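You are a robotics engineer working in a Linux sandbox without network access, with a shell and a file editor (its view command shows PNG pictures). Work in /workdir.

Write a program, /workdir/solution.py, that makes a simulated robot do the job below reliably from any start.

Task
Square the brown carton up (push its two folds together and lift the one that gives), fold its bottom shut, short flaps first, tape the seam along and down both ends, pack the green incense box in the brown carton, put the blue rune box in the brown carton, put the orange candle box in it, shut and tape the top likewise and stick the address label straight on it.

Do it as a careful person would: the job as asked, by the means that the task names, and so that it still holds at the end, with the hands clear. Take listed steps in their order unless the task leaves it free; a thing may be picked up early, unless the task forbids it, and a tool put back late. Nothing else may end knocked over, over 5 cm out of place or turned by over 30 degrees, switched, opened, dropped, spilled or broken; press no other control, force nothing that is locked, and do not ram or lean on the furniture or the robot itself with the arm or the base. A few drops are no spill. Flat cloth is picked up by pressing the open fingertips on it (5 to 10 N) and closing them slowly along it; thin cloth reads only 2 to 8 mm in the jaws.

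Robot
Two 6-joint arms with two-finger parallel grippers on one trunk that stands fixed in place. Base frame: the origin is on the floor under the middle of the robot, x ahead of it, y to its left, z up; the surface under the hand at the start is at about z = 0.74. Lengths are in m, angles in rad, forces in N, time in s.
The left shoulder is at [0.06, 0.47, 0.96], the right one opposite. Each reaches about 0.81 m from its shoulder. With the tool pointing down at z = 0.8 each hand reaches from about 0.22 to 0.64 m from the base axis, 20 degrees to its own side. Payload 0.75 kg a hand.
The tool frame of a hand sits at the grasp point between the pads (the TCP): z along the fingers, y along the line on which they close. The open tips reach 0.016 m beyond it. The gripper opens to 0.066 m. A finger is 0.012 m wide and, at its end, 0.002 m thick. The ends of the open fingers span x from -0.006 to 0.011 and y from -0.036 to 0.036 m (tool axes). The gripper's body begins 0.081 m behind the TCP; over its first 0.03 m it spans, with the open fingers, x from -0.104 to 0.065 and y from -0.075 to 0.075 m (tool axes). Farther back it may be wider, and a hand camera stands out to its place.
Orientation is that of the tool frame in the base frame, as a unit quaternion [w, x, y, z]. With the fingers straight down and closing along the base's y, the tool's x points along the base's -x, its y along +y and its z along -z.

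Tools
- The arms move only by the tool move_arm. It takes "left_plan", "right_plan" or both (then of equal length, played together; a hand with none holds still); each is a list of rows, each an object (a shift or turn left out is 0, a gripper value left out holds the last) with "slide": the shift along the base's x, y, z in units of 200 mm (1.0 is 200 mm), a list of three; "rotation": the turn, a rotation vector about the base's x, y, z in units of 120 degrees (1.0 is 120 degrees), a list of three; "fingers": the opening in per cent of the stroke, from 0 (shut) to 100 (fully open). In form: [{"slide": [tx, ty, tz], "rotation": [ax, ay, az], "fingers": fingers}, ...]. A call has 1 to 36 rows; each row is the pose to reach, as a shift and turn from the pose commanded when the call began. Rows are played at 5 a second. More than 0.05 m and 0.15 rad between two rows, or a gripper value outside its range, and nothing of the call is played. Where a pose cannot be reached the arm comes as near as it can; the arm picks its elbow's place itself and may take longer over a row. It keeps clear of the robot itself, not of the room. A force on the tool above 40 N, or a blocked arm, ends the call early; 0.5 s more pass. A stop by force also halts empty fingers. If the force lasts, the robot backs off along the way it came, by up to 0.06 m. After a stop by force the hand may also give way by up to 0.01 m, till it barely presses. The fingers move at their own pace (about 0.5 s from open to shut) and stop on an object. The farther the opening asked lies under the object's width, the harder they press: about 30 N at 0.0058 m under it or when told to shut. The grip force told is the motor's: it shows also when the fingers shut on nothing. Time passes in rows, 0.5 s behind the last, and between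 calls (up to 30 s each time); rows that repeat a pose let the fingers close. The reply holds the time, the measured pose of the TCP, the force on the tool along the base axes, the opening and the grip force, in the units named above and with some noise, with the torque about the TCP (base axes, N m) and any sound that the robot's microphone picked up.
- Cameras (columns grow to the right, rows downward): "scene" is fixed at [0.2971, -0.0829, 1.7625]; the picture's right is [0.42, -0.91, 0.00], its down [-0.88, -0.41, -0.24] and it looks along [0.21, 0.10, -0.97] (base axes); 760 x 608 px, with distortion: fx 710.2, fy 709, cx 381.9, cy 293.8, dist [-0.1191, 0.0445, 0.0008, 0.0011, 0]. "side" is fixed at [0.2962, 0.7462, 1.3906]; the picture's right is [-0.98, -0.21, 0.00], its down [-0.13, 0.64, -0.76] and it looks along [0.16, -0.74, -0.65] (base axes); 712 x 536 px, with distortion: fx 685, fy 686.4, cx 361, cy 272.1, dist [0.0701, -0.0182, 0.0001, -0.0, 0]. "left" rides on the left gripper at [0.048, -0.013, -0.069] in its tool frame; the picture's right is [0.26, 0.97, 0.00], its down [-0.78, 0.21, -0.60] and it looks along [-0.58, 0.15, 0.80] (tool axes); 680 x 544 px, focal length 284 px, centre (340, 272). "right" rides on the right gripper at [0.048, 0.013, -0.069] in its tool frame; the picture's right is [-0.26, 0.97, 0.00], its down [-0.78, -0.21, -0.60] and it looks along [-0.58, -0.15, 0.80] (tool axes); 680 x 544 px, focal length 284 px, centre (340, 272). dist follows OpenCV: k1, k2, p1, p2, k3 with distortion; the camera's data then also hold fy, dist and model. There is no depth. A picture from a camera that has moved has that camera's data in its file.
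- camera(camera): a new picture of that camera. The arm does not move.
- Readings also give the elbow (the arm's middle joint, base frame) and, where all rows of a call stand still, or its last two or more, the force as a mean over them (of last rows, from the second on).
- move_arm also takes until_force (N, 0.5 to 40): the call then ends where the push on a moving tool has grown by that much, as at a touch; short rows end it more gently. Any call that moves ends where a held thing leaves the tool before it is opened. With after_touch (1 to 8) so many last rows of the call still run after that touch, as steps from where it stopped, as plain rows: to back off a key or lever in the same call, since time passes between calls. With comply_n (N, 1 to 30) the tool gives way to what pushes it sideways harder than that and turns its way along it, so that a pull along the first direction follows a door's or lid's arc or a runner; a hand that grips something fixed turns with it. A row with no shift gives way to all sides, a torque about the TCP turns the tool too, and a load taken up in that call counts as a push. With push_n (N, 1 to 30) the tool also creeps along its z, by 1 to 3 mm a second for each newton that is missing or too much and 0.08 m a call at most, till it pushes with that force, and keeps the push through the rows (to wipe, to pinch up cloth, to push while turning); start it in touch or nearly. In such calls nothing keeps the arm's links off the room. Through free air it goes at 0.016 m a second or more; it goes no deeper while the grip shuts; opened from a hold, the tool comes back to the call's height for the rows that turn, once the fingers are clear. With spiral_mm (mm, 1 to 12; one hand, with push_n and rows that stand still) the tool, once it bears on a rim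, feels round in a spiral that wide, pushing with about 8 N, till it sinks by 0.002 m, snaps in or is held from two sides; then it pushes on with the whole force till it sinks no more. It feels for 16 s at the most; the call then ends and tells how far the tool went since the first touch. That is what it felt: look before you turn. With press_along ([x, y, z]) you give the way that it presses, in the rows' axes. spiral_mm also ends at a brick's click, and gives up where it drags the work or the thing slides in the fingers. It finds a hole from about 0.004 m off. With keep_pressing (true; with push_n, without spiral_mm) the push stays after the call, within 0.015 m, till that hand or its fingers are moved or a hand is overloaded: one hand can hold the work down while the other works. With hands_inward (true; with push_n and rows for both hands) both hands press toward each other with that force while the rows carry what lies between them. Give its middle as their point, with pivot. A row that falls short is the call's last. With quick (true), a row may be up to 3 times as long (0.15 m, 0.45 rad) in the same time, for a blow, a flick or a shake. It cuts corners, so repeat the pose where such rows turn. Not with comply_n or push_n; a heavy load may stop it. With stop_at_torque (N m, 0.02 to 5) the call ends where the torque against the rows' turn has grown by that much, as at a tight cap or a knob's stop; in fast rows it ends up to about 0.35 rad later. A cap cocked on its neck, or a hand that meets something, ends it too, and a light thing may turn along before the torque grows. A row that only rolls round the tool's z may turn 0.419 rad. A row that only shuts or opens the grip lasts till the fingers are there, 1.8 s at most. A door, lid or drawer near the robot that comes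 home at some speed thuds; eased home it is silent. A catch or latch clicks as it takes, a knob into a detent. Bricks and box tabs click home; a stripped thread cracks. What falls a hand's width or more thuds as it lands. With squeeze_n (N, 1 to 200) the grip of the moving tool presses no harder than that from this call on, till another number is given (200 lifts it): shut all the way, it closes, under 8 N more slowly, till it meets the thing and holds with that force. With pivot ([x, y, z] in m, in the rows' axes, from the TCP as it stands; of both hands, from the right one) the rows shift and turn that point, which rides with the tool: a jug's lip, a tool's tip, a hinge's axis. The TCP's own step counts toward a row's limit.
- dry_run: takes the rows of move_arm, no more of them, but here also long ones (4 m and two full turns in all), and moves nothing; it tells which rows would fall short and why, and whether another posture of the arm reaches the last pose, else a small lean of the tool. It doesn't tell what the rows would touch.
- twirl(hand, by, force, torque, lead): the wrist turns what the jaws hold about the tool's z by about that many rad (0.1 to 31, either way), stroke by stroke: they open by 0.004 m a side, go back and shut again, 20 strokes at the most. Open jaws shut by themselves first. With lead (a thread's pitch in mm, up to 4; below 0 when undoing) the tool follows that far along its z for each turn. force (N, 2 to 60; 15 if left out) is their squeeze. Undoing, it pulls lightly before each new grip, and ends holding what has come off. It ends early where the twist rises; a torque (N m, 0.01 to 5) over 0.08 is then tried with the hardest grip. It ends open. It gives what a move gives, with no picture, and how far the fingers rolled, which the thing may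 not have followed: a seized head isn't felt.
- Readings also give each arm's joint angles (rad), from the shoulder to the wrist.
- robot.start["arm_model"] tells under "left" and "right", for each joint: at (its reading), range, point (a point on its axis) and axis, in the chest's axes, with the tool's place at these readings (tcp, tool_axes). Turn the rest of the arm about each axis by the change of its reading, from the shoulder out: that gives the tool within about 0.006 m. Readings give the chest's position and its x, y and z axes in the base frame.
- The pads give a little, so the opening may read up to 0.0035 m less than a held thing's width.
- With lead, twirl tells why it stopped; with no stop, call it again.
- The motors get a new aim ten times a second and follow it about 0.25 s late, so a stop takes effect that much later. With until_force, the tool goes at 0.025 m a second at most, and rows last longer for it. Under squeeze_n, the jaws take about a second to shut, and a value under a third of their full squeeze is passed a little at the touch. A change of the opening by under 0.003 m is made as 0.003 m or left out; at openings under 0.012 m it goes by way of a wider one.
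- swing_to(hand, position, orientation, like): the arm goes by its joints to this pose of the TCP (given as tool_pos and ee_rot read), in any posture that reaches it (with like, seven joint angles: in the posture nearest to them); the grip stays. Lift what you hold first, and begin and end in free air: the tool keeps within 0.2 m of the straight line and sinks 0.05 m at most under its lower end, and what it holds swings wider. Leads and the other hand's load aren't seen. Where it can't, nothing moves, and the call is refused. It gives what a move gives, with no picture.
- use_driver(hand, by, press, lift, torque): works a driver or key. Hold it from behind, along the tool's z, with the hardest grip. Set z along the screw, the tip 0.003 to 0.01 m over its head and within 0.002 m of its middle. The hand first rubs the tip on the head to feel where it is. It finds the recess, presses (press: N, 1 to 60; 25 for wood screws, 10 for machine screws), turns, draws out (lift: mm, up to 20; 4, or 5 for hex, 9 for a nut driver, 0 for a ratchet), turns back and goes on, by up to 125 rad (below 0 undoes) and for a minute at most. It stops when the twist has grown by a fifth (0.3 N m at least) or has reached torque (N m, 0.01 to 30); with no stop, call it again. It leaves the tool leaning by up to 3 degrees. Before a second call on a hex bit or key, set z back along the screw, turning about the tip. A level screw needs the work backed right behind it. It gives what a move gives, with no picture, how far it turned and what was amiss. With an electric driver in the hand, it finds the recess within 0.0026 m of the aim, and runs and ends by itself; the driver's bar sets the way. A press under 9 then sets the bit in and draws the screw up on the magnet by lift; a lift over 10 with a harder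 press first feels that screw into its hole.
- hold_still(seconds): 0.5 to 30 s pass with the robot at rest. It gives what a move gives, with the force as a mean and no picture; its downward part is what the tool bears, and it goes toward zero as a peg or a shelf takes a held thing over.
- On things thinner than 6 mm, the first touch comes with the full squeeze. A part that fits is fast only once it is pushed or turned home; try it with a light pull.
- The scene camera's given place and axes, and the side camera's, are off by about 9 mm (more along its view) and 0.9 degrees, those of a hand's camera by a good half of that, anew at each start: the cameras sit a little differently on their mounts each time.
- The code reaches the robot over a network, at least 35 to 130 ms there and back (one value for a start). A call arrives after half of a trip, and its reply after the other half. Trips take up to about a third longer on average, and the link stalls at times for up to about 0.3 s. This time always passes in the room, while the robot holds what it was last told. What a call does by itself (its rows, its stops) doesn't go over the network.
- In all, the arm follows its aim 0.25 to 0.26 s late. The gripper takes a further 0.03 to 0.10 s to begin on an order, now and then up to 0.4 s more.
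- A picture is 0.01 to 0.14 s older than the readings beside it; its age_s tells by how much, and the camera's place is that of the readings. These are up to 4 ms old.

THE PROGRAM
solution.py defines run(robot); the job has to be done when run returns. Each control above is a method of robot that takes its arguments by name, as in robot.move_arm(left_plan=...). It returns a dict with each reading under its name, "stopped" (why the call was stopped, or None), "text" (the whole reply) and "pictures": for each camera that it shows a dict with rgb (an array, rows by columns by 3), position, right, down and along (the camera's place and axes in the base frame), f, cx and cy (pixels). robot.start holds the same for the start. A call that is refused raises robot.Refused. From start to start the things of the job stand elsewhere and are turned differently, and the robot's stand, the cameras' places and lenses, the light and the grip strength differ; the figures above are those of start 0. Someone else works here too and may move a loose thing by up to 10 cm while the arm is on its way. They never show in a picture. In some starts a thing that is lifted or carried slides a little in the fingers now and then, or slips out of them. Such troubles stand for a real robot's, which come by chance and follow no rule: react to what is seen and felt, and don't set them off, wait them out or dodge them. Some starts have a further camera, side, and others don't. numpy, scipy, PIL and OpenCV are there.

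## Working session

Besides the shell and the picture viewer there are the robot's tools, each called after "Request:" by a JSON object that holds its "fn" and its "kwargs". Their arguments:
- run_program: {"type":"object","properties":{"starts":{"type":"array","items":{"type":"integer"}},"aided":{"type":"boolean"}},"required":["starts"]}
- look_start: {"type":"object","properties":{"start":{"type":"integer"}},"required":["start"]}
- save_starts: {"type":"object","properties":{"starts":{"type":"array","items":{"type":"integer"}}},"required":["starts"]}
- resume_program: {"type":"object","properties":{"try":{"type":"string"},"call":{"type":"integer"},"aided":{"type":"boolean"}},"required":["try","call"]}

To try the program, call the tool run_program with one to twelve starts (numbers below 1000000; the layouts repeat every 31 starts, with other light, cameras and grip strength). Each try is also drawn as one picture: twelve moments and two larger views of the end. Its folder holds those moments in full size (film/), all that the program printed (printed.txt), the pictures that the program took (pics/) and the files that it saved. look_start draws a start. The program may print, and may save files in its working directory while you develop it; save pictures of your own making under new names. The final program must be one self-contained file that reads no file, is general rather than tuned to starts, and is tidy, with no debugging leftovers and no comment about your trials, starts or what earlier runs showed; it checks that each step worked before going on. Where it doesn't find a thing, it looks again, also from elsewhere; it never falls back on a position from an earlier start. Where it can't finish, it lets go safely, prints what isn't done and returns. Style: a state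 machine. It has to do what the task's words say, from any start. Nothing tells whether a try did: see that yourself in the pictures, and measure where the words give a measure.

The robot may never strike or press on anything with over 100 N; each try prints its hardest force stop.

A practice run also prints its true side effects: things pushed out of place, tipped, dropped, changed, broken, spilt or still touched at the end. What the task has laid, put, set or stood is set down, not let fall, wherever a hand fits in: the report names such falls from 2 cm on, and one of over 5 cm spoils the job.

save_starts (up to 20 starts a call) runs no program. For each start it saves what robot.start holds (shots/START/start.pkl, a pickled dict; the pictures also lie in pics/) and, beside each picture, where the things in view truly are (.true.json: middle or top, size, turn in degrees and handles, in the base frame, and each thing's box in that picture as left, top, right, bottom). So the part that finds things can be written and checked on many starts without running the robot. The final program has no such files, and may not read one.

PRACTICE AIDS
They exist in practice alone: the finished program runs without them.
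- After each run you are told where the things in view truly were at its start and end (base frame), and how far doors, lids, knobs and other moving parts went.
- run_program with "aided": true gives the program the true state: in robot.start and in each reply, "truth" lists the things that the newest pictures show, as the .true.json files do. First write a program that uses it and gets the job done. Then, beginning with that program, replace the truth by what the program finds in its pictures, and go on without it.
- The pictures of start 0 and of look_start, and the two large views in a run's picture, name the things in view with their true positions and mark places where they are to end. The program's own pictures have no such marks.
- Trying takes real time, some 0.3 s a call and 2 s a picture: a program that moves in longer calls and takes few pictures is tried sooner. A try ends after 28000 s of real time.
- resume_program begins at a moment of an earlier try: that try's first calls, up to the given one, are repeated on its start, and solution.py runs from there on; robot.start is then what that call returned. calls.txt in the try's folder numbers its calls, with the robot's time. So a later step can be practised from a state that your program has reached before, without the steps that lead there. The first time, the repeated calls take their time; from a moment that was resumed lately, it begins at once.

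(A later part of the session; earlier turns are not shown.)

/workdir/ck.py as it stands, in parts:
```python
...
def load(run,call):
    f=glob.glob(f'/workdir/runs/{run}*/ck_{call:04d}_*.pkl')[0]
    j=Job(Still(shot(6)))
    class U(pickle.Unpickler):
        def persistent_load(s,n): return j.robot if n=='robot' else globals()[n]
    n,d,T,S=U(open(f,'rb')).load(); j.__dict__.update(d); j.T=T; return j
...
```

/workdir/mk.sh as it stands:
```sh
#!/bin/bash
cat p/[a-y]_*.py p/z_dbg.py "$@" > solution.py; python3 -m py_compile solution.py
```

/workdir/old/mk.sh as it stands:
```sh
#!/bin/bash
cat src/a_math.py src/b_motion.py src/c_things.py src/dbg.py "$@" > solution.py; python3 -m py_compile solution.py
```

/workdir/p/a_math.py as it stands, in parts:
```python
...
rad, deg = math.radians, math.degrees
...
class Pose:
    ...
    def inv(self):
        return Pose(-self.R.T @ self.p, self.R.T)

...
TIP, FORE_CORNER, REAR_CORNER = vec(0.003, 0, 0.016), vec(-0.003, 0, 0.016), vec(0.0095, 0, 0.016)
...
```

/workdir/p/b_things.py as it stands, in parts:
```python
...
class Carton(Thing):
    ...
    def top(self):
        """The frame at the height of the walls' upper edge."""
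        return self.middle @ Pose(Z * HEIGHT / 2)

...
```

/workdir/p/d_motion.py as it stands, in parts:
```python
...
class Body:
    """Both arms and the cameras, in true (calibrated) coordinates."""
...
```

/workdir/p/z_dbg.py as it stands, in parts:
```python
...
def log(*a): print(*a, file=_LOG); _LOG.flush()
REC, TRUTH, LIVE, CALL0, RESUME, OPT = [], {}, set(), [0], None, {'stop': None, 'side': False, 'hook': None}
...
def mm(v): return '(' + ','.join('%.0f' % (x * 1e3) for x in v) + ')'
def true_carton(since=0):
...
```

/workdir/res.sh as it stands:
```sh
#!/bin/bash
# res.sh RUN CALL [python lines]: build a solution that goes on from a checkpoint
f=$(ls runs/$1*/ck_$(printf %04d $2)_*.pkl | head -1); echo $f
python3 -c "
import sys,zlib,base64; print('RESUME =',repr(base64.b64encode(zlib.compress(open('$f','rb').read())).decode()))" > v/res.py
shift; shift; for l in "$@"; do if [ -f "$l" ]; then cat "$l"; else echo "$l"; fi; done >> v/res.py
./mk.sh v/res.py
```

```bash
cd /workdir && cat p/g_carton.py
```

```text
# ------------------------------------------------------------------ handling the carton

DRIFTS = (0.06, 0.1)            # the carton may be slid this far to the right while it is squared
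SHEARED = 120                   # from this angle between them the walls spring back to square
LONG_FLAP = {"left": "far", "right": "near"}        # which hand works on which
FLAT_MIDDLE = Pose(-X * WIDTH / 2)


def squaring(arm, ground, slide, level=0.0, begun=0.0):
    """One hand's steps to square the flat carton, in stages. The left holds its fold down, the right lifts the other.

    The walls are taken well past square, as they spring back. The level is that of the table for this hand.
    """
    table = ground.moved(Z * (TABLE + level))

    def at(skew, force=0.0, ease_off=0.0):
        swing, rock = rad(min(skew, 88)), rad(max(skew - 88, 0))
        drift = -X * (slide * (1 - math.cos(swing)) + ease_off)
        right = vec(-LENGTH / 2 - WIDTH * math.cos(swing), 0, WIDTH * math.sin(swing))
        left = vec(LENGTH * (math.cos(rock) - 0.5), 0, LENGTH * math.sin(rock))
        push = unit(left - right) * force * (skew > begun - 8)
        if arm.side < 0:
            lean = np.interp(skew, (100, 135), (18, 30))
            return touch(table, right + drift + Z * (0.0028 + ease_off * 0.3), aim(0, lean), FORE_CORNER, push)
        lean, down = np.interp(skew, (35, 88), (16, 46)), np.interp(skew, (10, 40, 80, 85), (3, 1.5, 1.5, 0))
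        return touch(table, left + drift + Z * 0.0125 * math.sin(rad(lean)), aim(180, lean), FORE_CORNER,
                     -push * (1, 1, min(1, rock * 10)) - Z * down)

    def closing(*skews):
        return [at(skew, np.interp(skew, (2, 3, 6, 7.5, 24, 35, 50, 80, 130, 135), (8, 9, 13.5, 15, 15, 8, 4, 2, 2, 5)))
                for skew in np.r_[skews]]

    out, first, last = ground.R @ X * arm.side, at(2), at(88, 0, 0.012)
    easing = [at(skew, np.interp(skew, (88, 105, 133, 135), (0, 0.5, 0.5, 3)), np.interp(skew, (88, 105), (0.012, 0)))
              for skew in np.r_[135:88:-2]]
    return {"beside": [first.moved(out * 0.01 + Z * 0.035), first.moved(out * 0.009)], "touch": [first],
            "press": closing(2, 3), "break": closing(slice(4, 7), slice(7.5, 25, 1.5), slice(26, 37, 2)),
            "swing": closing(slice(38, 135, 2), 135, 135) + easing,
            "leave": [last, last.moved(out * 0.02 + Z * 0.015), last.moved(out * 0.035 + Z * 0.07)]}


def hinge(name, angle):
    """A flap's frame on the carton's top: x along its crease, y out of its outer face, z to its free edge."""
    turn, half = {"near": (0, WIDTH), "left": (-90, LENGTH), "far": (180, WIDTH), "right": (90, LENGTH)}[name]
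    return Pose(R=Rz(rad(turn))) @ Pose((0, (half + BOARD) / 2, HINGE[name] - HEIGHT / 2), Rx(rad(angle)))


def on_flap(top, name, angle, axes, force=0.0, along=0.0, up=0.058, face=1, at=TIP):
    """The step that presses a fingertip on the outer face (1) or the inner one (-1) of a flap at that angle."""
    flap = hinge(name, angle)
    return touch(top, flap @ vec(along, face * BOARD / 2, up), axes, at, -flap.R[:, 1] * face * force)


def inward(arm):
    """The heading, on the carton, from an arm's side to its middle."""
    return 90 + 90 * arm.side


class CartonWork(Cell):
    """Squaring the carton, turning it about and folding its flaps."""

    def __init__(self, robot):
        super().__init__(robot)
        self.fold_bias = 0.0            # how much higher than usual the right hand takes its fold

    @property
    def footing(self):
        """The pose on the floor under the carton's middle."""
        return flat_pose(*self.carton.middle.p[:2], self.carton.ground.yaw)

    def merit_at(self, ground, plan, *arguments):
        """How well a plan would go with the carton at that place."""
        kept = self.carton.ground
        self.carton.put(ground)
        worth = merit(plan, *arguments)
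        self.carton.put(kept)
        return worth

    def station(self, aside=0.0):
        """Where the carton stands for folding and packing."""
        return flat_pose(max(0.42, self.edge + 0.09), aside, rad(90))

    def depth(self):
        """How far ahead the middle of the lying carton should be."""
        return min(0.465, self.leaflet.ground.p[0] - 0.145) if self.leaflet in self.things else 0.465

    def tilted(self, footing, angle, lift=0.0):
        """The carton's middle when it is rolled about its length by an angle, its lowest edge so far over the table."""
        height = HALF_WIDTH * abs(math.sin(angle)) + self.carton.foot * math.cos(angle)
        return footing @ Pose(Z * (TABLE + height + lift), Rx(angle))

    def rolling(self, start, end, angles, lift):
        """Frames of the carton's middle as it is lifted a little, taken to another footing and angle and set down."""
        middle = [self.tilted(start.toward(end, t), np.interp(t, (0, 1), angles), lift) for t in np.linspace(0, 1, 9)]
        return [self.tilted(start, angles[0])] + middle + [self.tilted(end, angles[1])]

    # -------------------------------------------------------------- flat

    def flat_room(self, grounds):
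        """How far the flat carton's outline stays from everything else at these places."""
        rim = Solid(FLAT_MIDDLE.moved(Z * (TABLE + 0.005)), (LENGTH + WIDTH + BOARD, 2 * ON_FLAPS, 0))
        return self.room_for(rim, grounds, self.carton)

    def squaring_ways(self, drift):
        def make(arm):
            stages = squaring(arm, self.carton.ground, drift)
            return [step for steps in stages.values() for step in steps[:-1:8] + steps[-1:]]

        return self.plan_both(make, [()], moving=[self.carton])

    def squaring_merit(self, ground, drift):
        """How well the carton can be squared from there, and then stood up."""
        squared = ground @ Pose(X * (WIDTH / 2 * math.cos(rad(self.carton.skew)) - drift - 0.015))
        worth = min((self.flat_room([ground]) + 0.008) / 0.015, (ground.p[0] - self.edge) / 0.06)
        for place, *plan in ((ground, self.squaring_ways, drift), (squared, self.standing_ways)):
            worth = min(worth, self.merit_at(place, *plan)) if worth > 0 else worth
        return worth

    def berth(self):
        """A better place to square the carton than where it lies, if there is one and it is needed; else None."""
        def place(ahead, aside, turn):
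            return flat_pose(self.depth() + ahead, aside, rad(90 + turn))

        ground = self.carton.ground
        here = max(self.squaring_merit(ground, drift) for drift in DRIFTS) if abs(wrap(ground.yaw - rad(90))) < rad(13) else -1
        if here > 0.6:
            return None
        options = around((0, -0.02, 0.02, -0.04), np.r_[-0.025:0.1:0.012], (0, 8, -8), DRIFTS)
        best, worth = best_of(options, lambda *option: self.squaring_merit(place(*option[:3]), option[3]),
                              strays((0, 0.05, 0, DRIFTS[0]), (4, 1.5, 0.015, 1)))
        shift, turn = ground.gap(place(*best[:3]))
        return None if here > (0 if shift < 0.015 and turn < rad(3) else max(0, worth - 0.3)) else place(*best[:3])

    def line_up(self, end):
        """Slide the flat carton to another place under two fingertips."""
        carton = self.carton
        start, finish = carton.ground @ FLAT_MIDDLE, end @ FLAT_MIDDLE

        def slide(ahead, aside):
            return [start.toward(finish, t).moved(vec(ahead, aside, 0) * math.sin(math.pi * t)) for t in np.linspace(0, 1, 9)]

        middles = slide(*max(around((0, -0.025, 0.025, -0.05), (0, -0.025, 0.025)), key=lambda bulge: min(
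            self.flat_room([middle @ FLAT_MIDDLE.inv() for middle in slide(*bulge)[2:]]), 0.008) - 0.05 * norm(bulge)))

        def make(arm, heading, lean):
            points = [middle @ vec(arm.side * 0.09, 0, TABLE + 0.012) for middle in middles]
            steps = [touch(Pose(), point, aim(heading * arm.side, lean), REAR_CORNER,
                           -Z * 7 + (point - before) / max(norm(point - before), 0.002) * 2.5)
                     for before, point in zip(points[:1] + points, points + points[-1:])]
            return [steps[0].moved(Z * 0.03), steps[0].moved(0)] + steps + [steps[-1].moved(0), steps[-1].moved(Z * 0.03)]

        ways = self.plan_both(make, around((-60, -80, -40), (20, 30, 10)), touching=[carton])
        self.approach(ways, 0)
        self.confirm(carton)
        self.follow({arm: way.steps[1:] for arm, way in ways.items()}, 0.008)
        carton.put(end)
        self.watch()

    def square(self):
        """Push the folds together. Taken too low the right one does not give, taken too high the finger slips over it."""
        carton, left, right = self.carton, self.left, self.right
        drift = max(DRIFTS, key=partial(self.squaring_merit, carton.ground))
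        self.approach(self.squaring_ways(drift), 0)
        self.confirm(carton)
        beside = {arm: squaring(arm, carton.ground, drift)["beside"][-1] for arm in self.arms}
        levels = self.feel(beside, TABLE, REAR_CORNER)
        levels[right] += self.fold_bias
        stages = {arm: squaring(arm, carton.ground, drift, levels[arm], carton.skew) for arm in self.arms}

        def stage(name, pace):
            """Tells how much farther apart than meant the fingertips then are."""
            self.follow({arm: stages[arm][name] for arm in self.arms}, pace)
            return norm(left.pose @ FORE_CORNER - right.pose @ FORE_CORNER) - norm(left.aim @ FORE_CORNER - right.aim @ FORE_CORNER)

        self.follow({arm: stages[arm]["beside"][1:] for arm in self.arms})
        self.settle(right, within=0.0006)
        stage("touch", 0.003)
        gap = stage("press", 0.01)
        if gap > -0.012:
            gap = stage("break", 0.01)
        if abs(gap) > 0.012:
            self.fold_bias += math.copysign(0.0013, gap)
            if gap > 0:
                self.follow({arm: [Step(step.pose, step.force * 0.6, step.at).moved(0) for step in stages[arm]["break"][::-4]]
                             for arm in self.arms}, 0.01)
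            self.follow({arm: stages[arm]["beside"][:1] for arm in self.arms}, 0.01)
            raise Trouble("the carton has stayed flat")
        carton.put(carton.ground @ Pose(-X * (drift + 0.005)))
        stage("swing", 0.01)
        stage("leave", 0.01)
        self.watch(skew=(80, 30))

    # -------------------------------------------------------------- turning

    def standing_ways(self):
        """Ways to carry the carton to its station by the short flaps. One that stands already is sheared there till it is true."""
        carton = self.carton
        frames = self.rolling(self.footing, self.station(), (-math.pi / 2 * carton.lying, 0), 0.01)
        skews = np.interp(range(len(frames)), (1, 9), (90 if carton.lying else carton.skew, 90))
        places = list(zip(frames, skews))
        if not carton.lying:
            places[-1:-1] = [(frames[-2] @ Pose(R=Rz(rad(90 - skew))), skew) for skew in (100, 110, SHEARED, SHEARED, 105, 90)]

        def make(arm, lean, across, roll):
            end, splay = Pose(X * arm.side * LENGTH / 2), np.interp(range(len(places)), (1, 5), (carton.flap(arm.hand), -22))
            grip = Pose(R=Rz(rad(90 * arm.side))) @ Pose((0, across, 0.055), aim(90, lean, roll))
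            steps = [Step(frame @ end @ Pose(Z * HEIGHT / 2, Rz(rad(skew - 90))) @ end.inv() @ hinge(arm.hand, angle) @ grip, Z * 0.4)
                     for (frame, skew), angle in zip(places, splay)]
            return [steps[0].backed(0.046)] + steps + [steps[-1].backed(0.045)]

        leans = (25, 15, 32, 38, 45) if carton.lying else (0, 15, -15)
        return self.plan_both(make, around(leans, (-0.015, 0, 0.015, 0.03), (180, 172, 188)),
                              strays((leans[0], -0.015 * carton.lying, 180), (0.004, 1, 0.008)), moving=[carton], opening=0.04)

    def stand(self):
        """Take the carton by the short flaps of its open end and stand it with that end up."""
        carton = self.carton
        paths = self.come_to(carton, self.standing_ways(), 0.04)
        self.follow({arm: steps[1:2] for arm, steps in paths.items()}, 0.015)
        self.grip(self.arms, 0)
        if min(arm.width for arm in self.arms) < 0.001:
            raise Trouble("a hand has missed its flap")
        carton.stand()
        carton.put(self.station())
        carton.expect(skew=(90, 0))
        self.follow({arm: steps[2:-2] for arm, steps in paths.items()}, 0.012)
        self.settle(*self.arms)
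        self.follow({arm: steps[-2:-1] for arm, steps in paths.items()}, 0.003)
        self.grip(self.arms, STROKE)
        self.follow({arm: steps[-1:] for arm, steps in paths.items()})
        self.watch(skew=(90, 0) if carton.bottom_shut else (85, 6), left=(-5, 12), right=(-5, 12), near=(0, 4), far=(0, 4))

    def swept_room(self, footings):
        """How far the foot of the standing carton stays from everything else at these places."""
        return self.room_for(Solid(Z * (TABLE + 0.005), (2 * HALF_LENGTH, 2 * HALF_WIDTH, 0)), footings, self.carton)

    def turning_ways(self, end):
        """Ways to slide the standing carton to a footing with two opposite corners caught between the open fingers."""
        def footings():
            return [self.footing.toward(end, t) for t in np.linspace(0, 1, 7)]

        def make(arm, swivel, lean):
            corner, heading = vec(HALF_LENGTH, -HALF_WIDTH, 0) * arm.side, inward(arm) - 45
            point = corner + Rz(rad(heading - swivel)) @ X * STROKE / 2 + Z * (TABLE + self.carton.foot + 0.02)
            steps = [touch(footing, point, aim(heading + swivel, lean), FORE_CORNER, -unit(corner) * 2.5)
                     for footing in footings()]
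            return ([steps[0].backed(0.04), steps[0].backed(0.004)] + steps
                    + [steps[-1], steps[-1].backed(0.004), steps[-1].backed(0.04)])

        if self.swept_room(footings()[2:]) < min(0.004, self.swept_room([self.footing])):
            raise Trouble("there is no room to turn the carton")
        return self.plan_both(make, around((0, 12, -12, 22, -22), (45, 35, 55, 27)), strays((0, 45), (0.003, 0.002)),
                              moving=[self.carton], opening=STROKE)

    def handle(self, paths):
        """Close in on the carton with both open hands and move it."""
        self.follow({arm: steps[1:3] for arm, steps in paths.items()}, 0.006)
        self.follow({arm: steps[3:] for arm, steps in paths.items()}, 0.008)

    def turn(self, end):
        paths = self.come_to(self.carton, self.turning_ways(end), STROKE)
        self.carton.put(end)
        self.handle(paths)
        self.watch()

    def place_for(self, plan, options, place, cost):
        """None if the plan goes well where the carton stands, else the best place to turn it to first."""
        def value(*option):
            worth = self.merit_at(place(*option), plan)
            return min(worth, merit(self.turning_ways, place(*option)) + 0.3) if worth > 0 else worth

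        here = merit(plan)
        if here > 0.6:
            return None
        best, worth = best_of(options, value, cost)
        return None if here > max(0, worth - 0.3) else place(*best)

    def tipping_ways(self, end):
        """Ways to lay the carton down, clamped by its end walls between the open fingertips, which stand nearly square to them."""
        def make(arm, azimuth, slant):
            axes = Rx(-rad(azimuth)) @ aim(inward(arm), 90 - slant)
            point = vec(arm.side * HALF_LENGTH, 0.03, min(0.01, 0.038 - 0.0345 * math.sin(rad(azimuth))))
            frames = self.rolling(self.footing, end, (0, math.pi / 2), 0.012)
            steps = [touch(frame, point, axes, FORE_CORNER, -X * arm.side * 7) for frame in frames]
            first, last = frames[0].R @ X * arm.side, frames[-1].R @ X * arm.side
            return [steps[0].moved(first * 0.016), steps[0].moved(0)] + steps + [steps[-1].moved(0), steps[-1].moved(last * 0.016)]

        return self.plan_both(make, around((50, 65, 35, 80, 20), (12, 15, 8)), strays((50, 12), (0.002, 0.005)),
                              moving=[self.carton], opening=STROKE)

    def tipping_end(self):
        """The best place to lay the carton down from where it stands."""
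        def place(ahead, aside):
            return flat_pose(self.depth() + ahead, aside, rad(90))

        best, _ = best_of(around((0, -0.02), (0, -0.025, 0.025, -0.05, 0.05, -0.075)),
                              lambda *option: merit(self.tipping_ways, place(*option)), strays(0, (8, 2)))
        return place(*best)

    def tipping_place(self):
        def plan():
            if abs(wrap(self.carton.ground.yaw - rad(90))) > rad(15):
                raise Trouble("the carton is turned the wrong way for tipping")
            return self.tipping_ways(self.tipping_end())

        return self.place_for(plan, around((0, -0.03, 0.03, -0.06)), self.station, strays(0, [2]))

    def tip_over(self):
        """Lay the carton down with its taped end away from the robot."""
        carton, end = self.carton, self.tipping_end()
        paths = self.come_to(carton, self.tipping_ways(end), STROKE)
        carton.bottom_shut, carton.taped = True, False
        carton.lay()
        carton.put(end)
        carton.expect(**{name: (0, 0) for name in carton.FLAPS})
        self.handle(paths)
        self.watch(**{name: (0, 6) for name in carton.FLAPS})

    # -------------------------------------------------------------- flaps

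    def sweep(self, make, options, cost=None):
        """Work on the flaps with the closed fingertips of both hands."""
        paths = self.come_to(self.carton, self.plan_both(make, options, cost, moving=[self.carton]), 0)
        self.follow({arm: steps[1:] for arm, steps in paths.items()}, 0.01)

    def spread(self, names):
        """Bend two flaps, one for each hand, so far outwards that they stay out of the way."""
        carton = self.carton

        def make(arm, turn, lean):
            name = names[self.arms.index(arm)]
            start, axes = carton.flap(name), aim(inward(arm) + turn * arm.side, lean)
            steps = [on_flap(carton.top, name, angle, axes, np.interp(start - angle, (-4, 6, 62), (0, 1.5, 3.5)), face=-1)
                     for angle in np.linspace(start + 22, -90, 10)]
            steps += [on_flap(carton.top, name, angle, axes, face=-1) for angle in (-75, -55, -35)]
            return [steps[0].moved(Z * 0.04)] + steps + [steps[-1].moved(Z * 0.05)]

        leans = (40, 30, 50) if "near" in names else (5, 15, 0)
        self.sweep(make, around((0, 20, -20, 40), leans), strays((0, leans[0]), (0.002, 0.004)))
        self.watch(**{name: (-43, 15) for name in names})

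    def fold_short_flaps(self):
        """Press both short flaps in, well past level, as they spring back.

        A carton without a bottom shears if the fingers slide on its flaps, so there their ends lie flat on these.
        """
        carton = self.carton
        flattest, turns = (45, (0, 15, -15, 30)) if carton.bottom_shut else (90, (0, -6, 6))

        def make(arm, turn):
            def at(angle, force=0.0):
                axes = aim(inward(arm) + turn * arm.side, np.interp(angle, (0, 45, 90, 120), (flattest, 45, 45, 39)))
                corner = FORE_CORNER + (REAR_CORNER - FORE_CORNER) * np.interp(angle, (30, 60), (0, 1))
                return on_flap(carton.top, arm.hand, angle, axes, force, up=0.057, at=corner)

            start = carton.flap(arm.hand)
            steps = [at(angle, np.interp(angle - start, (0, 10, 45), (0, 2.5, 5))) for angle in np.linspace(start - 18, 124, 14)]
            return steps + [at(angle) for angle in (120, 100, 80, 60)] + [at(60).moved(Z * 0.04)]

        self.sweep(make, around(turns), strays(0, [0.004]))
        self.watch(skew=(carton.skew, 0 if carton.bottom_shut else 2), left=(61, 20), right=(61, 20))

    def fold_long_flaps(self):
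        """Bend the near flap over the short ones while the left hand holds these down, then the far one.

        Each is pinched by its end, as a push from the side would move the carton.
        """
        carton, left, right = self.carton, self.left, self.right
        leans = {}

        def pinch(arm, angle, down=0.0, lean=None):
            flap = carton.top @ hinge(LONG_FLAP[arm.hand], angle)
            pose = flap @ Pose((-0.085, 0, 0.05), aim(0, lean or leans[arm]))
            return Step(pose, -Z * down, pose.inv() @ flap @ (-X * 0.06))

        def pinching(arm, other=None):
            def make(lean):
                steps = [pinch(arm, angle, 0, lean) for angle in (carton.flap(LONG_FLAP[arm.hand]), 0, 35, 65, 38)]
                return [steps[0].backed(0.055)] + steps + [steps[-1].backed(0.06)]

            way = self.plan(arm, make, around((60, 50, 70, 40)), strays(60, [0.004]), moving=[carton], opening=0.04, other=other)
            leans[arm] = way.option[0]
            return way

        def take(arm, to):
            begun = carton.flap(LONG_FLAP[arm.hand])
            self.follow({arm: [pinch(arm, begun)]}, 0.015)
            self.grip([arm], 0)
            if arm.width < 0.001:
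                raise Trouble(f"the {arm.hand} hand has missed its flap")
            self.follow({arm: [pinch(arm, angle, 4) for angle in ramp(begun, to, 6)]})

        def holding(turn, tilt):
            def at(x, y, z, lean, force=0.0):
                step = touch(carton.top, vec(x, y, z), Rx(-rad(tilt)) @ aim(180 + turn, lean, 90), TIP + Y * 0.0345)
                return Step(step.pose, -Z * force)

            inside = min(-0.055, (hinge("right", carton.flap("right")) @ (Z * (FLAP - 0.009)))[0])
            return [at(inside, -0.008, 0.085, 28), at(inside, -0.008, 0.03, 25), at(-0.053, -0.008, -0.01, 22, 2),
                    at(-0.051, -0.016, 0.03, 22), at(-0.03, -0.022, 0.07, 24), at(0.02, -0.03, 0.13, 30)]

        hold = self.plan(left, holding, around((0, 6, 12), (0, 4, 8)), strays(0, (0.005, 0.006)), moving=[carton], opening=STROKE)
        self.approach({right: pinching(right)}, 0.04)
        holds = self.come_to(carton, {left: hold}, STROKE)[left]
        take(right, min(carton.flap("near"), 0) * 0.2)
        self.follow({left: holds[1:2]})
        self.settle(left)
        self.follow({left: holds[2:3]}, 0.007)
        self.follow({right: [pinch(right, angle, 5) for angle in ramp(0, 50, 6)]})
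        self.follow({left: holds[3:]}, 0.012)
        self.follow({right: [pinch(right, angle, 5) for angle in (55, 60, 65)]})
        carton.expect(skew=(90, 0), near=(65, 0), left=(87, 0), right=(87, 0))

        self.approach({left: pinching(left, right.balls())}, 0.04)
        take(left, 65)
        self.follow({arm: [pinch(arm, angle, 2) for angle in (55, 45, 38)] for arm in self.arms})
        self.grip(self.arms, 0.02)
        self.follow({arm: [pinch(arm, 38).backed(0.07)] for arm in self.arms})
        self.watch(near=(33, 25), far=(33, 25))

    def crease_long_flaps(self):
        """Press both long flaps well past level, so that they stay nearly shut."""
        carton = self.carton

        def make(arm, turn, lean):
            def at(angle, force=0.0):
                return on_flap(carton.top, LONG_FLAP[arm.hand], angle, aim(inward(arm) + turn, lean), force, -0.023)

            steps = [at(angle, np.interp(angle, (28, 38, 75), (0, 1, 4))) for angle in np.linspace(10, 108, 11)]
            return steps + [at(angle) for angle in (100, 75, 50, 28)]

        self.sweep(make, around((-15, -5, -25, 8, -40), (50, 40, 60)), strays((-15, 50), (0.003, 0.004)))
        self.watch(near=(45, 25), far=(45, 25))
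```

```bash
cd /workdir && for s in 145 148; do grep -E "^1[0-9][0-9] " runs/096_start$s/log.txt | head -4 | cut -c1-220; ls runs/096_start$s/pics/*.png | awk -F/ '{print $4}' | sort -n | tr '\n' ' ' | cut -c600-1300; echo; done; grep -n "" runs/096_start145/calls.txt | sed -n 130,152p | cut -c1-160
```

```text
114 TRUE_UP cf0.82 w0.95 M (420,3,866) h90 88 -9 -7 0 0 | T d(2,-5,-0) dh-0.5 tilt0 89 -8 -8 1 0 / 0 -0 2 -0
136 SHORT_FLAPS TROUBLE #151 the carton is not as expected ['fold_short_flaps', 'watch'] cf0.87 last0.12 M (420,2,866) h89 88 61 61 0 0 | T d(84,-146,-87) dh-60.8 tilt38 81 -9 4 1 0 / 0 -0 1 0
151 RECOVER TROUBLE #160 the carton is not to be made out ['recover', 'reread'] last0.23 M (420,3,866) h90 88 -9 -7 0 0 | T d(87,-147,-87) dh-59.1 tilt40 81 -9 4 1 0 / 0 -0 1 0
160 RECOVER TROUBLE #169 the carton is not to be made out ['recover', 'reread'] last0.22 M (420,3,866) h90 88 -9 -7 0 0 | T d(90,-150,-87) dh-59.7 tilt41 81 -8 4 1 0 / 0 -0 1 0
35_scene.png 141_left.png 142_right.png 143_scene.png 155_left.png 157_right.png 158_scene.png 164_left.png 165_right.png 166_scene.png 170_left.png 172_right.png 173_scene.png 179_left.png 182_right.png 183_scene.png 190_left.png 192_right.png 193_scene.png 200_left.png 202_right.png 203_scene.png 210_left.png 212_right.png 213_scene.png 

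100 STAND cf0.77 w0.97 M (423,1,866) h90 87 -9 -8 -0 1 | T d(5,-1,-0) dh0.3 tilt0 88 -8 -9 1 0 / 0 -0 0 0
122 TRUE_UP cf0.88 w0.97 M (421,5,866) h90 86 -10 -9 -0 1 | T d(6,-1,-0) dh0.2 tilt0 87 -9 -10 1 0 / 0 -0 0 -0
143 SHORT_FLAPS TROUBLE #158 the carton is not as expected ['fold_short_flaps', 'watch'] cf0.96 last0.37 M (421,6,866) h90 86 61 61 -0 1 | T d(-30,-137,0) dh-67.1 tilt0 59 -0 2 1 0 / 0 -0 -0 0
158 RECOVER M (457,141,866) h156 59 -2 1 2 1 | T d(6,-2,0) dh-0.3 tilt0 59 -0 2 1 0 / 0 -0 -0 0
46_scene.png 151_left.png 152_right.png 153_scene.png 165_left.png 167_right.png 168_scene.png 175_left.png 176_right.png 177_scene.png 181_left.png 183_right.png 184_scene.png 190_left.png 193_right.png 194_scene.png 201_left.png 203_right.png 204_scene.png 210_left.png 213_right.png 214_scene.png 220_left.png 222_right.png 223_scene.png 

130:130 267.8 s move_arm
131:131 268.8 s move_arm
132:132 271.9 s move_arm
133:133 272.0 s camera
134:134 275.2 s move_arm
135:135 275.3 s camera
136:136 275.5 s camera
137:137 282.6 s move_arm
138:138 286.8 s move_arm
139:139 287.6 s move_arm
140:140 288.4 s move_arm
141:141 289.3 s move_arm
142:142 289.4 s camera
143:143 289.6 s camera
144:144 289.8 s camera
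145:145 298.0 s move_arm
146:146 299.8 s move_arm
147:147 301.5 s move_arm
148:148 301.6 s camera
149:149 303.3 s move_arm
150:150 303.4 s camera
151:151 303.6 s camera
152:152 312.1 s move_arm
```

```bash
cd /workdir && python3 mosaic.py v/a.png 3 0.7 runs/096_start148/pics/{151_left,152_right,153_scene,168_scene}.png runs/096_start145/pics/{143_scene,158_scene}.png; cat mosaic.py | head -20; sed -n 1,120p p/b_things.py
```

```text
import sys,cv2,numpy as np
def mosaic(files,out,cols=3,scale=1.0,labels=None):
    ims=[cv2.imread(f) if isinstance(f,str) else f for f in files]
    ims=[cv2.resize(i,None,fx=scale,fy=scale,interpolation=cv2.INTER_AREA) for i in ims]
    h=max(i.shape[0] for i in ims);w=max(i.shape[1] for i in ims)
    rows=(len(ims)+cols-1)//cols
    M=np.zeros((rows*h,cols*w,3),np.uint8)
    for k,i in enumerate(ims):
        r,c=divmod(k,cols)
        M[r*h:r*h+i.shape[0],c*w:c*w+i.shape[1]]=i
        t=labels[k] if labels else (files[k][-28:] if isinstance(files[k],str) else str(k))
        cv2.putText(M,t,(c*w+4,r*h+14),0,0.45,(0,255,255),1)
    cv2.imwrite(out,M)
if __name__=='__main__':
    mosaic(sys.argv[4:],sys.argv[1],int(sys.argv[2]),float(sys.argv[3]))


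# ------------------------------------------------------------------ things

TABLE, TRAY = 0.74, 0.749
LENGTH, WIDTH, HEIGHT, BOARD, FLAP = 0.22, 0.15, 0.101, 0.0035, 0.075
HALF_LENGTH, HALF_WIDTH = LENGTH / 2 + BOARD, WIDTH / 2 + BOARD
HINGE = {"left": 0.0472, "right": 0.0472, "near": 0.0513, "far": 0.0513}
ON_FLAPS, ON_BOTTOM = HINGE["near"] + FLAP, HINGE["near"] + BOARD / 2
BOXES = {"green incense box": ("green", (0.15, 0.036, 0.026)), "blue rune box": ("blue", (0.085, 0.052, 0.032)),
         "orange candle box": ("orange", (0.055, 0.055, 0.05))}
LABEL_LENGTH, LABEL_WIDTH, FEEDER_TOP = 0.114, 0.076, 0.824
BENT, CREASED = 22, 41          # degrees from which a long flap holds the short ones down, and can be taped
ROLLER = 0.0125
ROUGHLY, CLOSELY = (0.03, 0.03, 0, 0, 0, 0.3), (0.004, 0.004, 0, 0, 0, 0.04)       # spreads of a pose on a level top


class Solid:
    """A box shape, or a drum about its z: the pose of its middle, its size and its colour."""

    def __init__(self, pose, size, colour=None, drum=False):
        self.pose = pose if isinstance(pose, Pose) else Pose(pose)
        self.half, self.colour, self.drum = np.asarray(size, float) / 2, colour, drum

    def placed(self, frame):
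        return Solid(frame @ self.pose, self.half * 2, self.colour, self.drum)

    def distance(self, points):
        """Signed distance of points from its surface."""
        local = (points - self.pose.p) @ self.pose.R
        d = np.abs(local) - self.half
        if self.drum:
            d[..., 0], d[..., 1] = np.hypot(local[..., 0], local[..., 1]) - self.half[0], -1
        return np.linalg.norm(np.maximum(d, 0), axis=-1) + np.minimum(d.max(axis=-1), 0)

    def corners(self):
        if self.drum:
            return self.pose @ self.edges(0.02)[0]
        return self.pose @ (self.half * np.array(list(itertools.product((-1, 1), repeat=3))))

    def edges(self, step):
        """Points along its edges and the edges' directions, in its own frame."""
        if self.drum:
            angle = ramp(0, 2 * math.pi, min(0.6, step / self.half[0]))
            rim = Rz(np.tile(angle, 2))
            return rim[..., 0] * self.half[0] + np.repeat([Z, -Z], len(angle), 0) * self.half[2], rim[..., 1]
        points, directions = [], []
        for axis in np.flatnonzero(self.half > step / 2):
            along, n = np.eye(3)[axis], round(2 * self.half[axis] / step)
            run = ((np.arange(n) + 0.5) / n * 2 - 1)[:, None] * along
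            points += [(run + np.insert(signs, axis, 0)) * self.half for signs in itertools.product((-1, 1), repeat=2)]
            directions += [np.tile(along, (4 * n, 1))]
        return np.vstack(points), np.vstack(directions)

    def hit(self, eye, rays):
        """How far along each ray from the eye it is met (inf if not), and its normal there."""
        o, d = (eye - self.pose.p) @ self.pose.R, rays @ self.pose.R + 1e-12
        near, far = (-self.half * np.sign(d) - o) / d, (self.half * np.sign(d) - o) / d
        if self.drum:
            a, b = (d[:, :2] ** 2).sum(1), d[:, :2] @ o[:2]
            root = b * b - a * (o[:2] @ o[:2] - self.half[0] ** 2)
            root = np.sign(root) * np.sqrt(np.abs(root))
            near[:, :2], far[:, :2] = ((-b - root) / a)[:, None], ((-b + root) / a)[:, None]
        depth = near.max(1)
        return np.where((depth < far.min(1)) & (depth > 0), depth, np.inf), self.pose.R.T[near.argmax(1)]

    def balls(self):
        """Rows (x, y, z, radius) of balls that roughly fill it."""
        radius = max(self.half.min(), 0.006)
        grid = [np.linspace(-1, 1, math.ceil(h / radius * 1.3)) * (h - radius) if h > radius else [0] for h in self.half]
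        middles = self.pose @ np.array(list(itertools.product(*grid)))
        middles = middles[self.distance(middles) < -0.7 * self.half.min()]
        return np.column_stack([middles, np.full(len(middles), radius)])


class Thing:
    """Solids that move as one. Its pose is a base, a correction that is being estimated, and how it rests."""

    def __init__(self, name, parts, rest=Pose(), symmetry=2 * math.pi, weight=0.0, balance=(0, 0, 0)):
        self.name, self.parts, self.rest, self.symmetry = name, parts, rest, symmetry
        self.weight, self.balance = weight, balance
        self.base = self.shift = None
        self.put(Pose())

    def put(self, base, spread=ROUGHLY):
        self.base, self.shift = base, Guess(np.zeros(6), spread)

    @property
    def ground(self):
        return self.base @ self.shift.pose

    @property
    def pose(self):
        return self.ground @ self.rest

    def solids(self):
        pose = self.pose
        return [part.placed(pose) for part in self.shape()]

    @property
    def centre(self):
        return np.mean([solid.pose.p for solid in self.solids()], axis=0)

    def balls(self, pose):
        return np.vstack([part.placed(pose).balls() for part in self.parts])

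    def shape(self):
        return self.parts

    def guesses(self):
        return [self.shift]


class Carton(Thing):
    """The carton about the middle of its walls: x along it to the left, y to the near wall, z to the end in work.

    Its form is the angle between its walls, then how far each flap of that end is folded (degrees).
    """

    FLAPS = tuple(HINGE)
```

View /workdir/v/a.png

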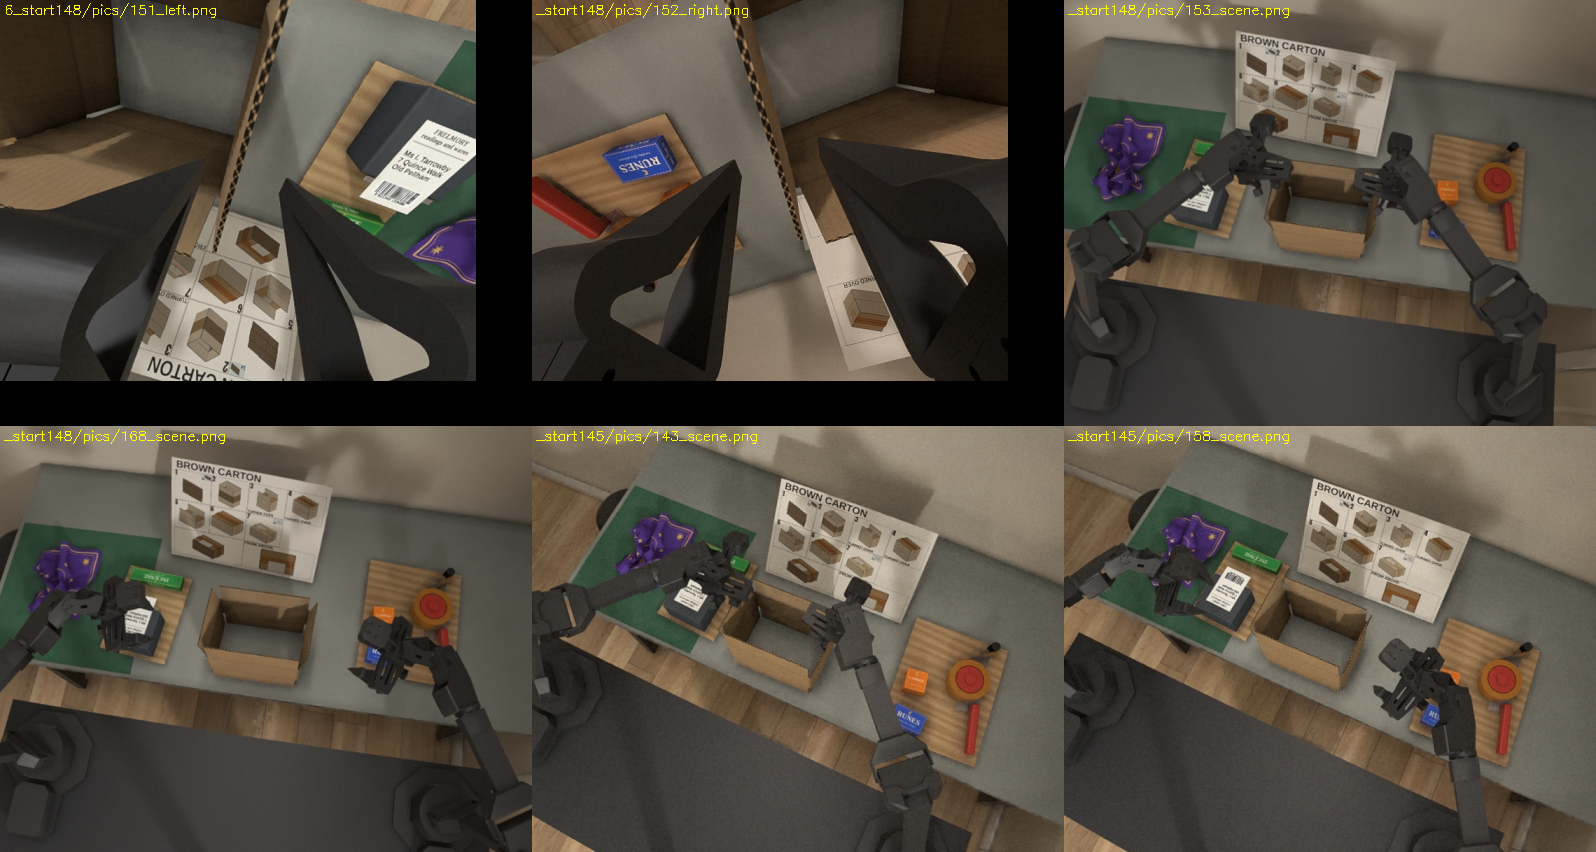

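```bash
cd /workdir && python3 mosaic.py v/a.png 4 0.58 runs/096_start148/pics/{175_left,176_right,177_scene,184_scene}.png runs/096_start145/pics/{164_left,165_right,166_scene,173_scene}.png; export OMP_NUM_THREADS=1; cat > t48.py <<'EOF'
exec(open('ck.py').read())
for run,a,b in (('096_start148',143,156),('096_start145',136,149),('096_start131',114,126)):
    start,rec=pickle.load(open(f'runs/{run}/rec.pkl','rb'))
    for i in range(a,b):
        n,c,r=rec[i]
        T={t['name']:t for t in r.get('truth',[])}
        s=' '.join(f"{k[13:]}:{T[k].get('now',0):.0f}" for k in ('brown carton left wall','brown carton left bottom flap','brown carton right bottom flap') if k in T)
        print(i+1,n,c or '',r.get('left_tool_pos',''),r.get('right_tool_pos',''),T.get('brown carton',{}).get('centre',''),T.get('brown carton',{}).get('yaw',''),s)
    print()
EOF
python3 t48.py
```

```text
144 move_arm  [0.4134, 0.1647, 0.9566] [0.3429, -0.2171, 1.0973] [0.338, 0.009, 0.866] -90.0 left wall:87 left bottom flap:-9 right bottom flap:-10
145 move_arm  [0.4116, 0.1648, 0.9556] [0.431, -0.1584, 0.9714] [0.338, 0.009, 0.866] -90.0 left wall:87 left bottom flap:-9 right bottom flap:-10
146 move_arm  [0.4107, 0.1585, 0.9561] [0.4308, -0.1558, 0.9722] [0.338, 0.009, 0.866] -90.0 left wall:87 left bottom flap:-9 right bottom flap:-10
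147 move_arm  [0.4112, 0.1584, 0.9559] [0.4282, -0.1563, 0.9711] [0.338, 0.009, 0.866] -90.0 left wall:87 left bottom flap:-9 right bottom flap:-10
148 move_arm  [0.4112, 0.1581, 0.9559] [0.428, -0.1562, 0.973] [0.338, 0.009, 0.866] -90.0 left wall:87 left bottom flap:-9 right bottom flap:-10
149 camera left   [0.338, 0.009, 0.866] -90.0 left wall:87 left bottom flap:-9 right bottom flap:-10
150 camera right   [0.338, 0.009, 0.866] -90.0 left wall:87 left bottom flap:-9 right bottom flap:-10
151 camera scene   [0.338, 0.009, 0.866] -90.0 left wall:87 left bottom flap:-9 right bottom flap:-10
152 move_arm  [0.4171, 0.0725, 0.9429] [0.4174, -0.0606, 0.9572] [0.377, -0.022, 0.872] -21.0 left wall:40 left bottom flap:1 right bottom flap:2
153 move_arm  [0.4205, 0.0777, 0.9905] [0.4176, -0.0658, 1.0087] [0.395, -0.017, 0.888] -4.0 left wall:47 left bottom flap:-1 right bottom flap:2
154 move_arm  [0.3457, 0.2199, 1.0886] [0.4179, -0.0659, 1.0095] [0.386, 0.087, 0.866] -23.0 left wall:59 left bottom flap:-0 right bottom flap:2
155 camera left   [0.386, 0.087, 0.866] -23.0 left wall:59 left bottom flap:-0 right bottom flap:2
156 move_arm  [0.3449, 0.2212, 1.0877] [0.341, -0.2089, 1.1001] [0.386, 0.087, 0.866] -23.0 left wall:59 left bottom flap:-0 right bottom flap:2

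137 move_arm  [0.43, 0.1707, 0.9695] [0.3476, -0.2077, 1.1022] [0.342, 0.009, 0.866] -89.0 left wall:89 left bottom flap:-8 right bottom flap:-8
138 move_arm  [0.4317, 0.1704, 0.969] [0.4321, -0.153, 0.9645] [0.342, 0.009, 0.866] -89.0 left wall:89 left bottom flap:-8 right bottom flap:-8
139 move_arm  [0.4309, 0.1698, 0.9693] [0.4303, -0.1523, 0.9639] [0.342, 0.009, 0.866] -89.0 left wall:89 left bottom flap:-8 right bottom flap:-8
140 move_arm  [0.4298, 0.1693, 0.9703] [0.43, -0.1523, 0.9649] [0.342, 0.009, 0.866] -89.0 left wall:89 left bottom flap:-8 right bottom flap:-8
141 move_arm  [0.4296, 0.1693, 0.9703] [0.4307, -0.152, 0.9662] [0.342, 0.009, 0.866] -89.0 left wall:89 left bottom flap:-8 right bottom flap:-8
142 camera left   [0.342, 0.009, 0.866] -89.0 left wall:89 left bottom flap:-8 right bottom flap:-8
143 camera right   [0.342, 0.009, 0.866] -89.0 left wall:89 left bottom flap:-8 right bottom flap:-8
144 camera scene   [0.342, 0.009, 0.866] -89.0 left wall:89 left bottom flap:-8 right bottom flap:-8
145 move_arm  [0.4223, 0.0709, 0.9448] [0.4236, -0.0538, 0.954] [0.374, -0.017, 0.869] -20.0 left wall:34 left bottom flap:2 right bottom flap:4
146 move_arm  [0.4245, 0.0793, 1.0004] [0.4232, -0.0618, 1.0125] [0.396, -0.016, 0.9] -1.0 left wall:43 left bottom flap:-0 right bottom flap:4
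147 move_arm  [0.3432, 0.2215, 1.0927] [0.4239, -0.062, 1.0133] [0.284, 0.101, 0.928] -29.0 left wall:81 left bottom flap:-9 right bottom flap:4
148 camera left   [0.282, 0.101, 0.928] -29.0 left wall:81 left bottom flap:-9 right bottom flap:4
149 move_arm  [0.3418, 0.2228, 1.0922] [0.3481, -0.2068, 1.1042] [0.279, 0.103, 0.927] -30.0 left wall:81 left bottom flap:-9 right bottom flap:4

115 move_arm  [0.4263, 0.157, 0.9581] [0.3462, -0.2191, 1.094] [0.342, -0.001, 0.866] -91.0 left wall:88 left bottom flap:-8 right bottom flap:-8
116 move_arm  [0.4273, 0.1564, 0.9573] [0.4235, -0.162, 0.9651] [0.342, -0.001, 0.866] -91.0 left wall:88 left bottom flap:-8 right bottom flap:-8
117 move_arm  [0.4221, 0.1533, 0.9583] [0.4246, -0.1614, 0.9668] [0.342, -0.001, 0.866] -91.0 left wall:88 left bottom flap:-8 right bottom flap:-8
118 move_arm  [0.4219, 0.153, 0.9591] [0.4224, -0.1612, 0.9659] [0.342, -0.001, 0.866] -91.0 left wall:88 left bottom flap:-8 right bottom flap:-8
119 camera left   [0.342, -0.001, 0.866] -91.0 left wall:88 left bottom flap:-8 right bottom flap:-8
120 camera right   [0.342, -0.001, 0.866] -91.0 left wall:88 left bottom flap:-8 right bottom flap:-8
121 camera scene   [0.342, -0.001, 0.866] -91.0 left wall:88 left bottom flap:-8 right bottom flap:-8
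122 move_arm  [0.4204, 0.0618, 0.9523] [0.4189, -0.0694, 0.9536] [0.344, 0.0, 0.866] -91.0 left wall:87 left bottom flap:71 right bottom flap:72
123 move_arm  [0.4221, 0.0646, 1.0022] [0.4199, -0.0741, 1.0029] [0.344, 0.0, 0.866] -91.0 left wall:87 left bottom flap:62 right bottom flap:63
124 move_arm  [0.3473, 0.2094, 1.093] [0.4197, -0.074, 1.0035] [0.344, 0.0, 0.866] -91.0 left wall:87 left bottom flap:62 right bottom flap:63
125 camera left   [0.344, 0.0, 0.866] -91.0 left wall:87 left bottom flap:62 right bottom flap:63
126 move_arm  [0.3466, 0.2111, 1.0927] [0.3441, -0.2187, 1.0954] [0.344, 0.0, 0.866] -91.0 left wall:87 left bottom flap:62 right bottom flap:63
```

View /workdir/v/a.png

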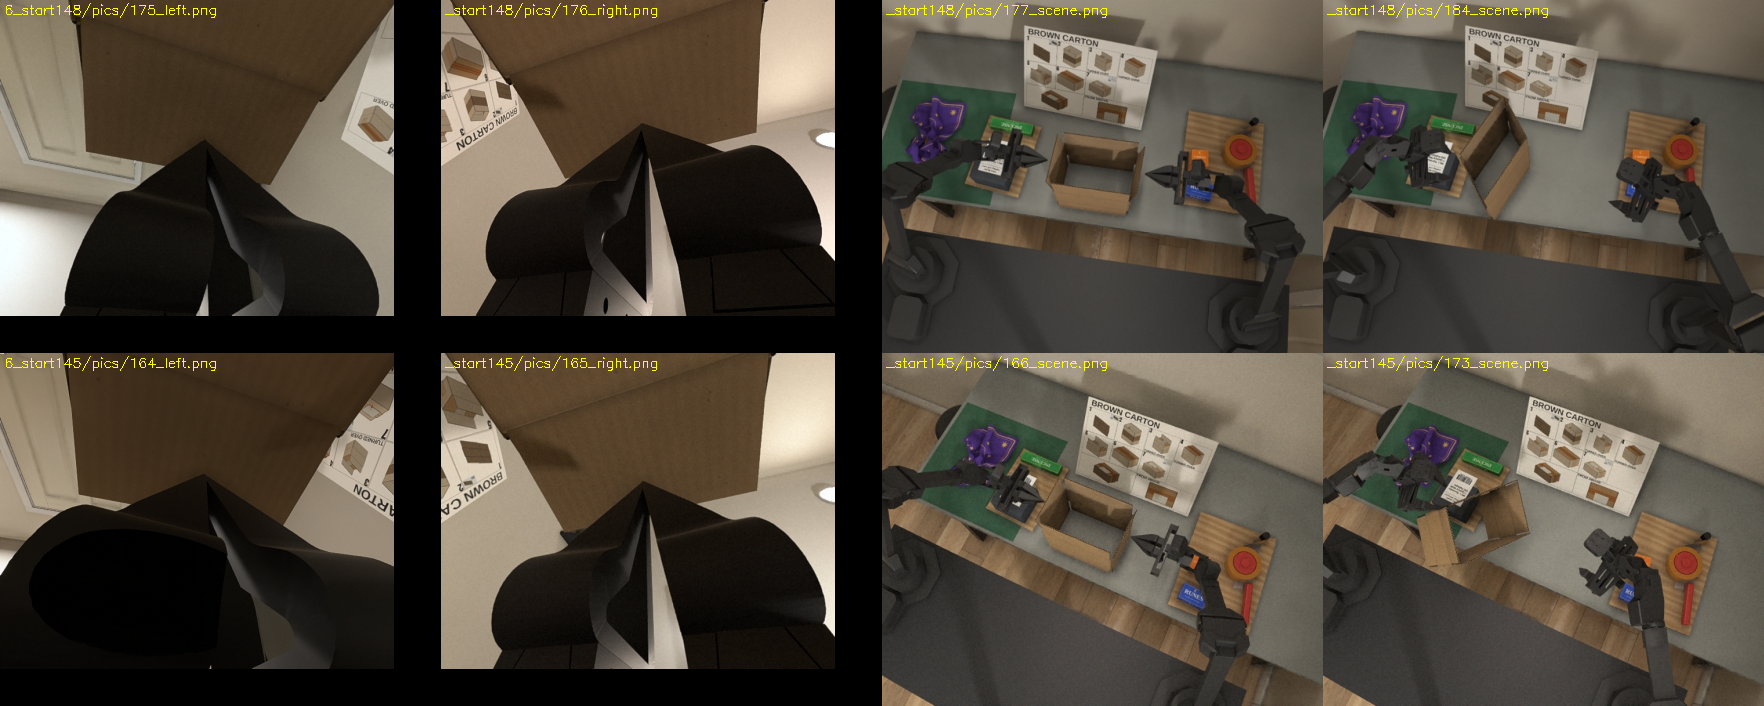

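```bash
cd /workdir && cat > v/sf.py <<'EOF'
import sys as _sys
_fo = Body.follow
SF = {'pace': 0.012, 'n': 14}
def _dfo(j, paths, pace=0.025, *a, **k):
    f = _sys._getframe(1)
    if f.f_code.co_name != 'sweep': return _fo(j, paths, pace, *a, **k)
    U = j.carton.top.inv(); n = len(paths[j.left])
    for i in range(min(n, SF['n'])):
        _fo(j, {arm: s[i:i + 1] for arm, s in paths.items()}, pace); P, th, fl = true_carton(0); r = REC[-1][2]; Q = U @ P
        log('  ', i, 'L', mm(U @ j.left.pose @ FORE_CORNER), mm(U @ j.left.aim @ FORE_CORNER), 'R', mm(U @ j.right.pose @ FORE_CORNER), mm(U @ j.right.aim @ FORE_CORNER), 'F', r['left_wrist_force'][1], r['right_wrist_force'][1], 'c', mm(Q.p), '%.0f' % deg(Q.yaw), 'sk%.0f' % th, *['%.0f' % v for v in fl['bottom']])
    raise Halt
Body.follow = _dfo
EOF
./res.sh 096_start148 143 v/sf.py
```

```text
runs/096_start148/ck_0143_SHORT_FLAPS.pkl
```

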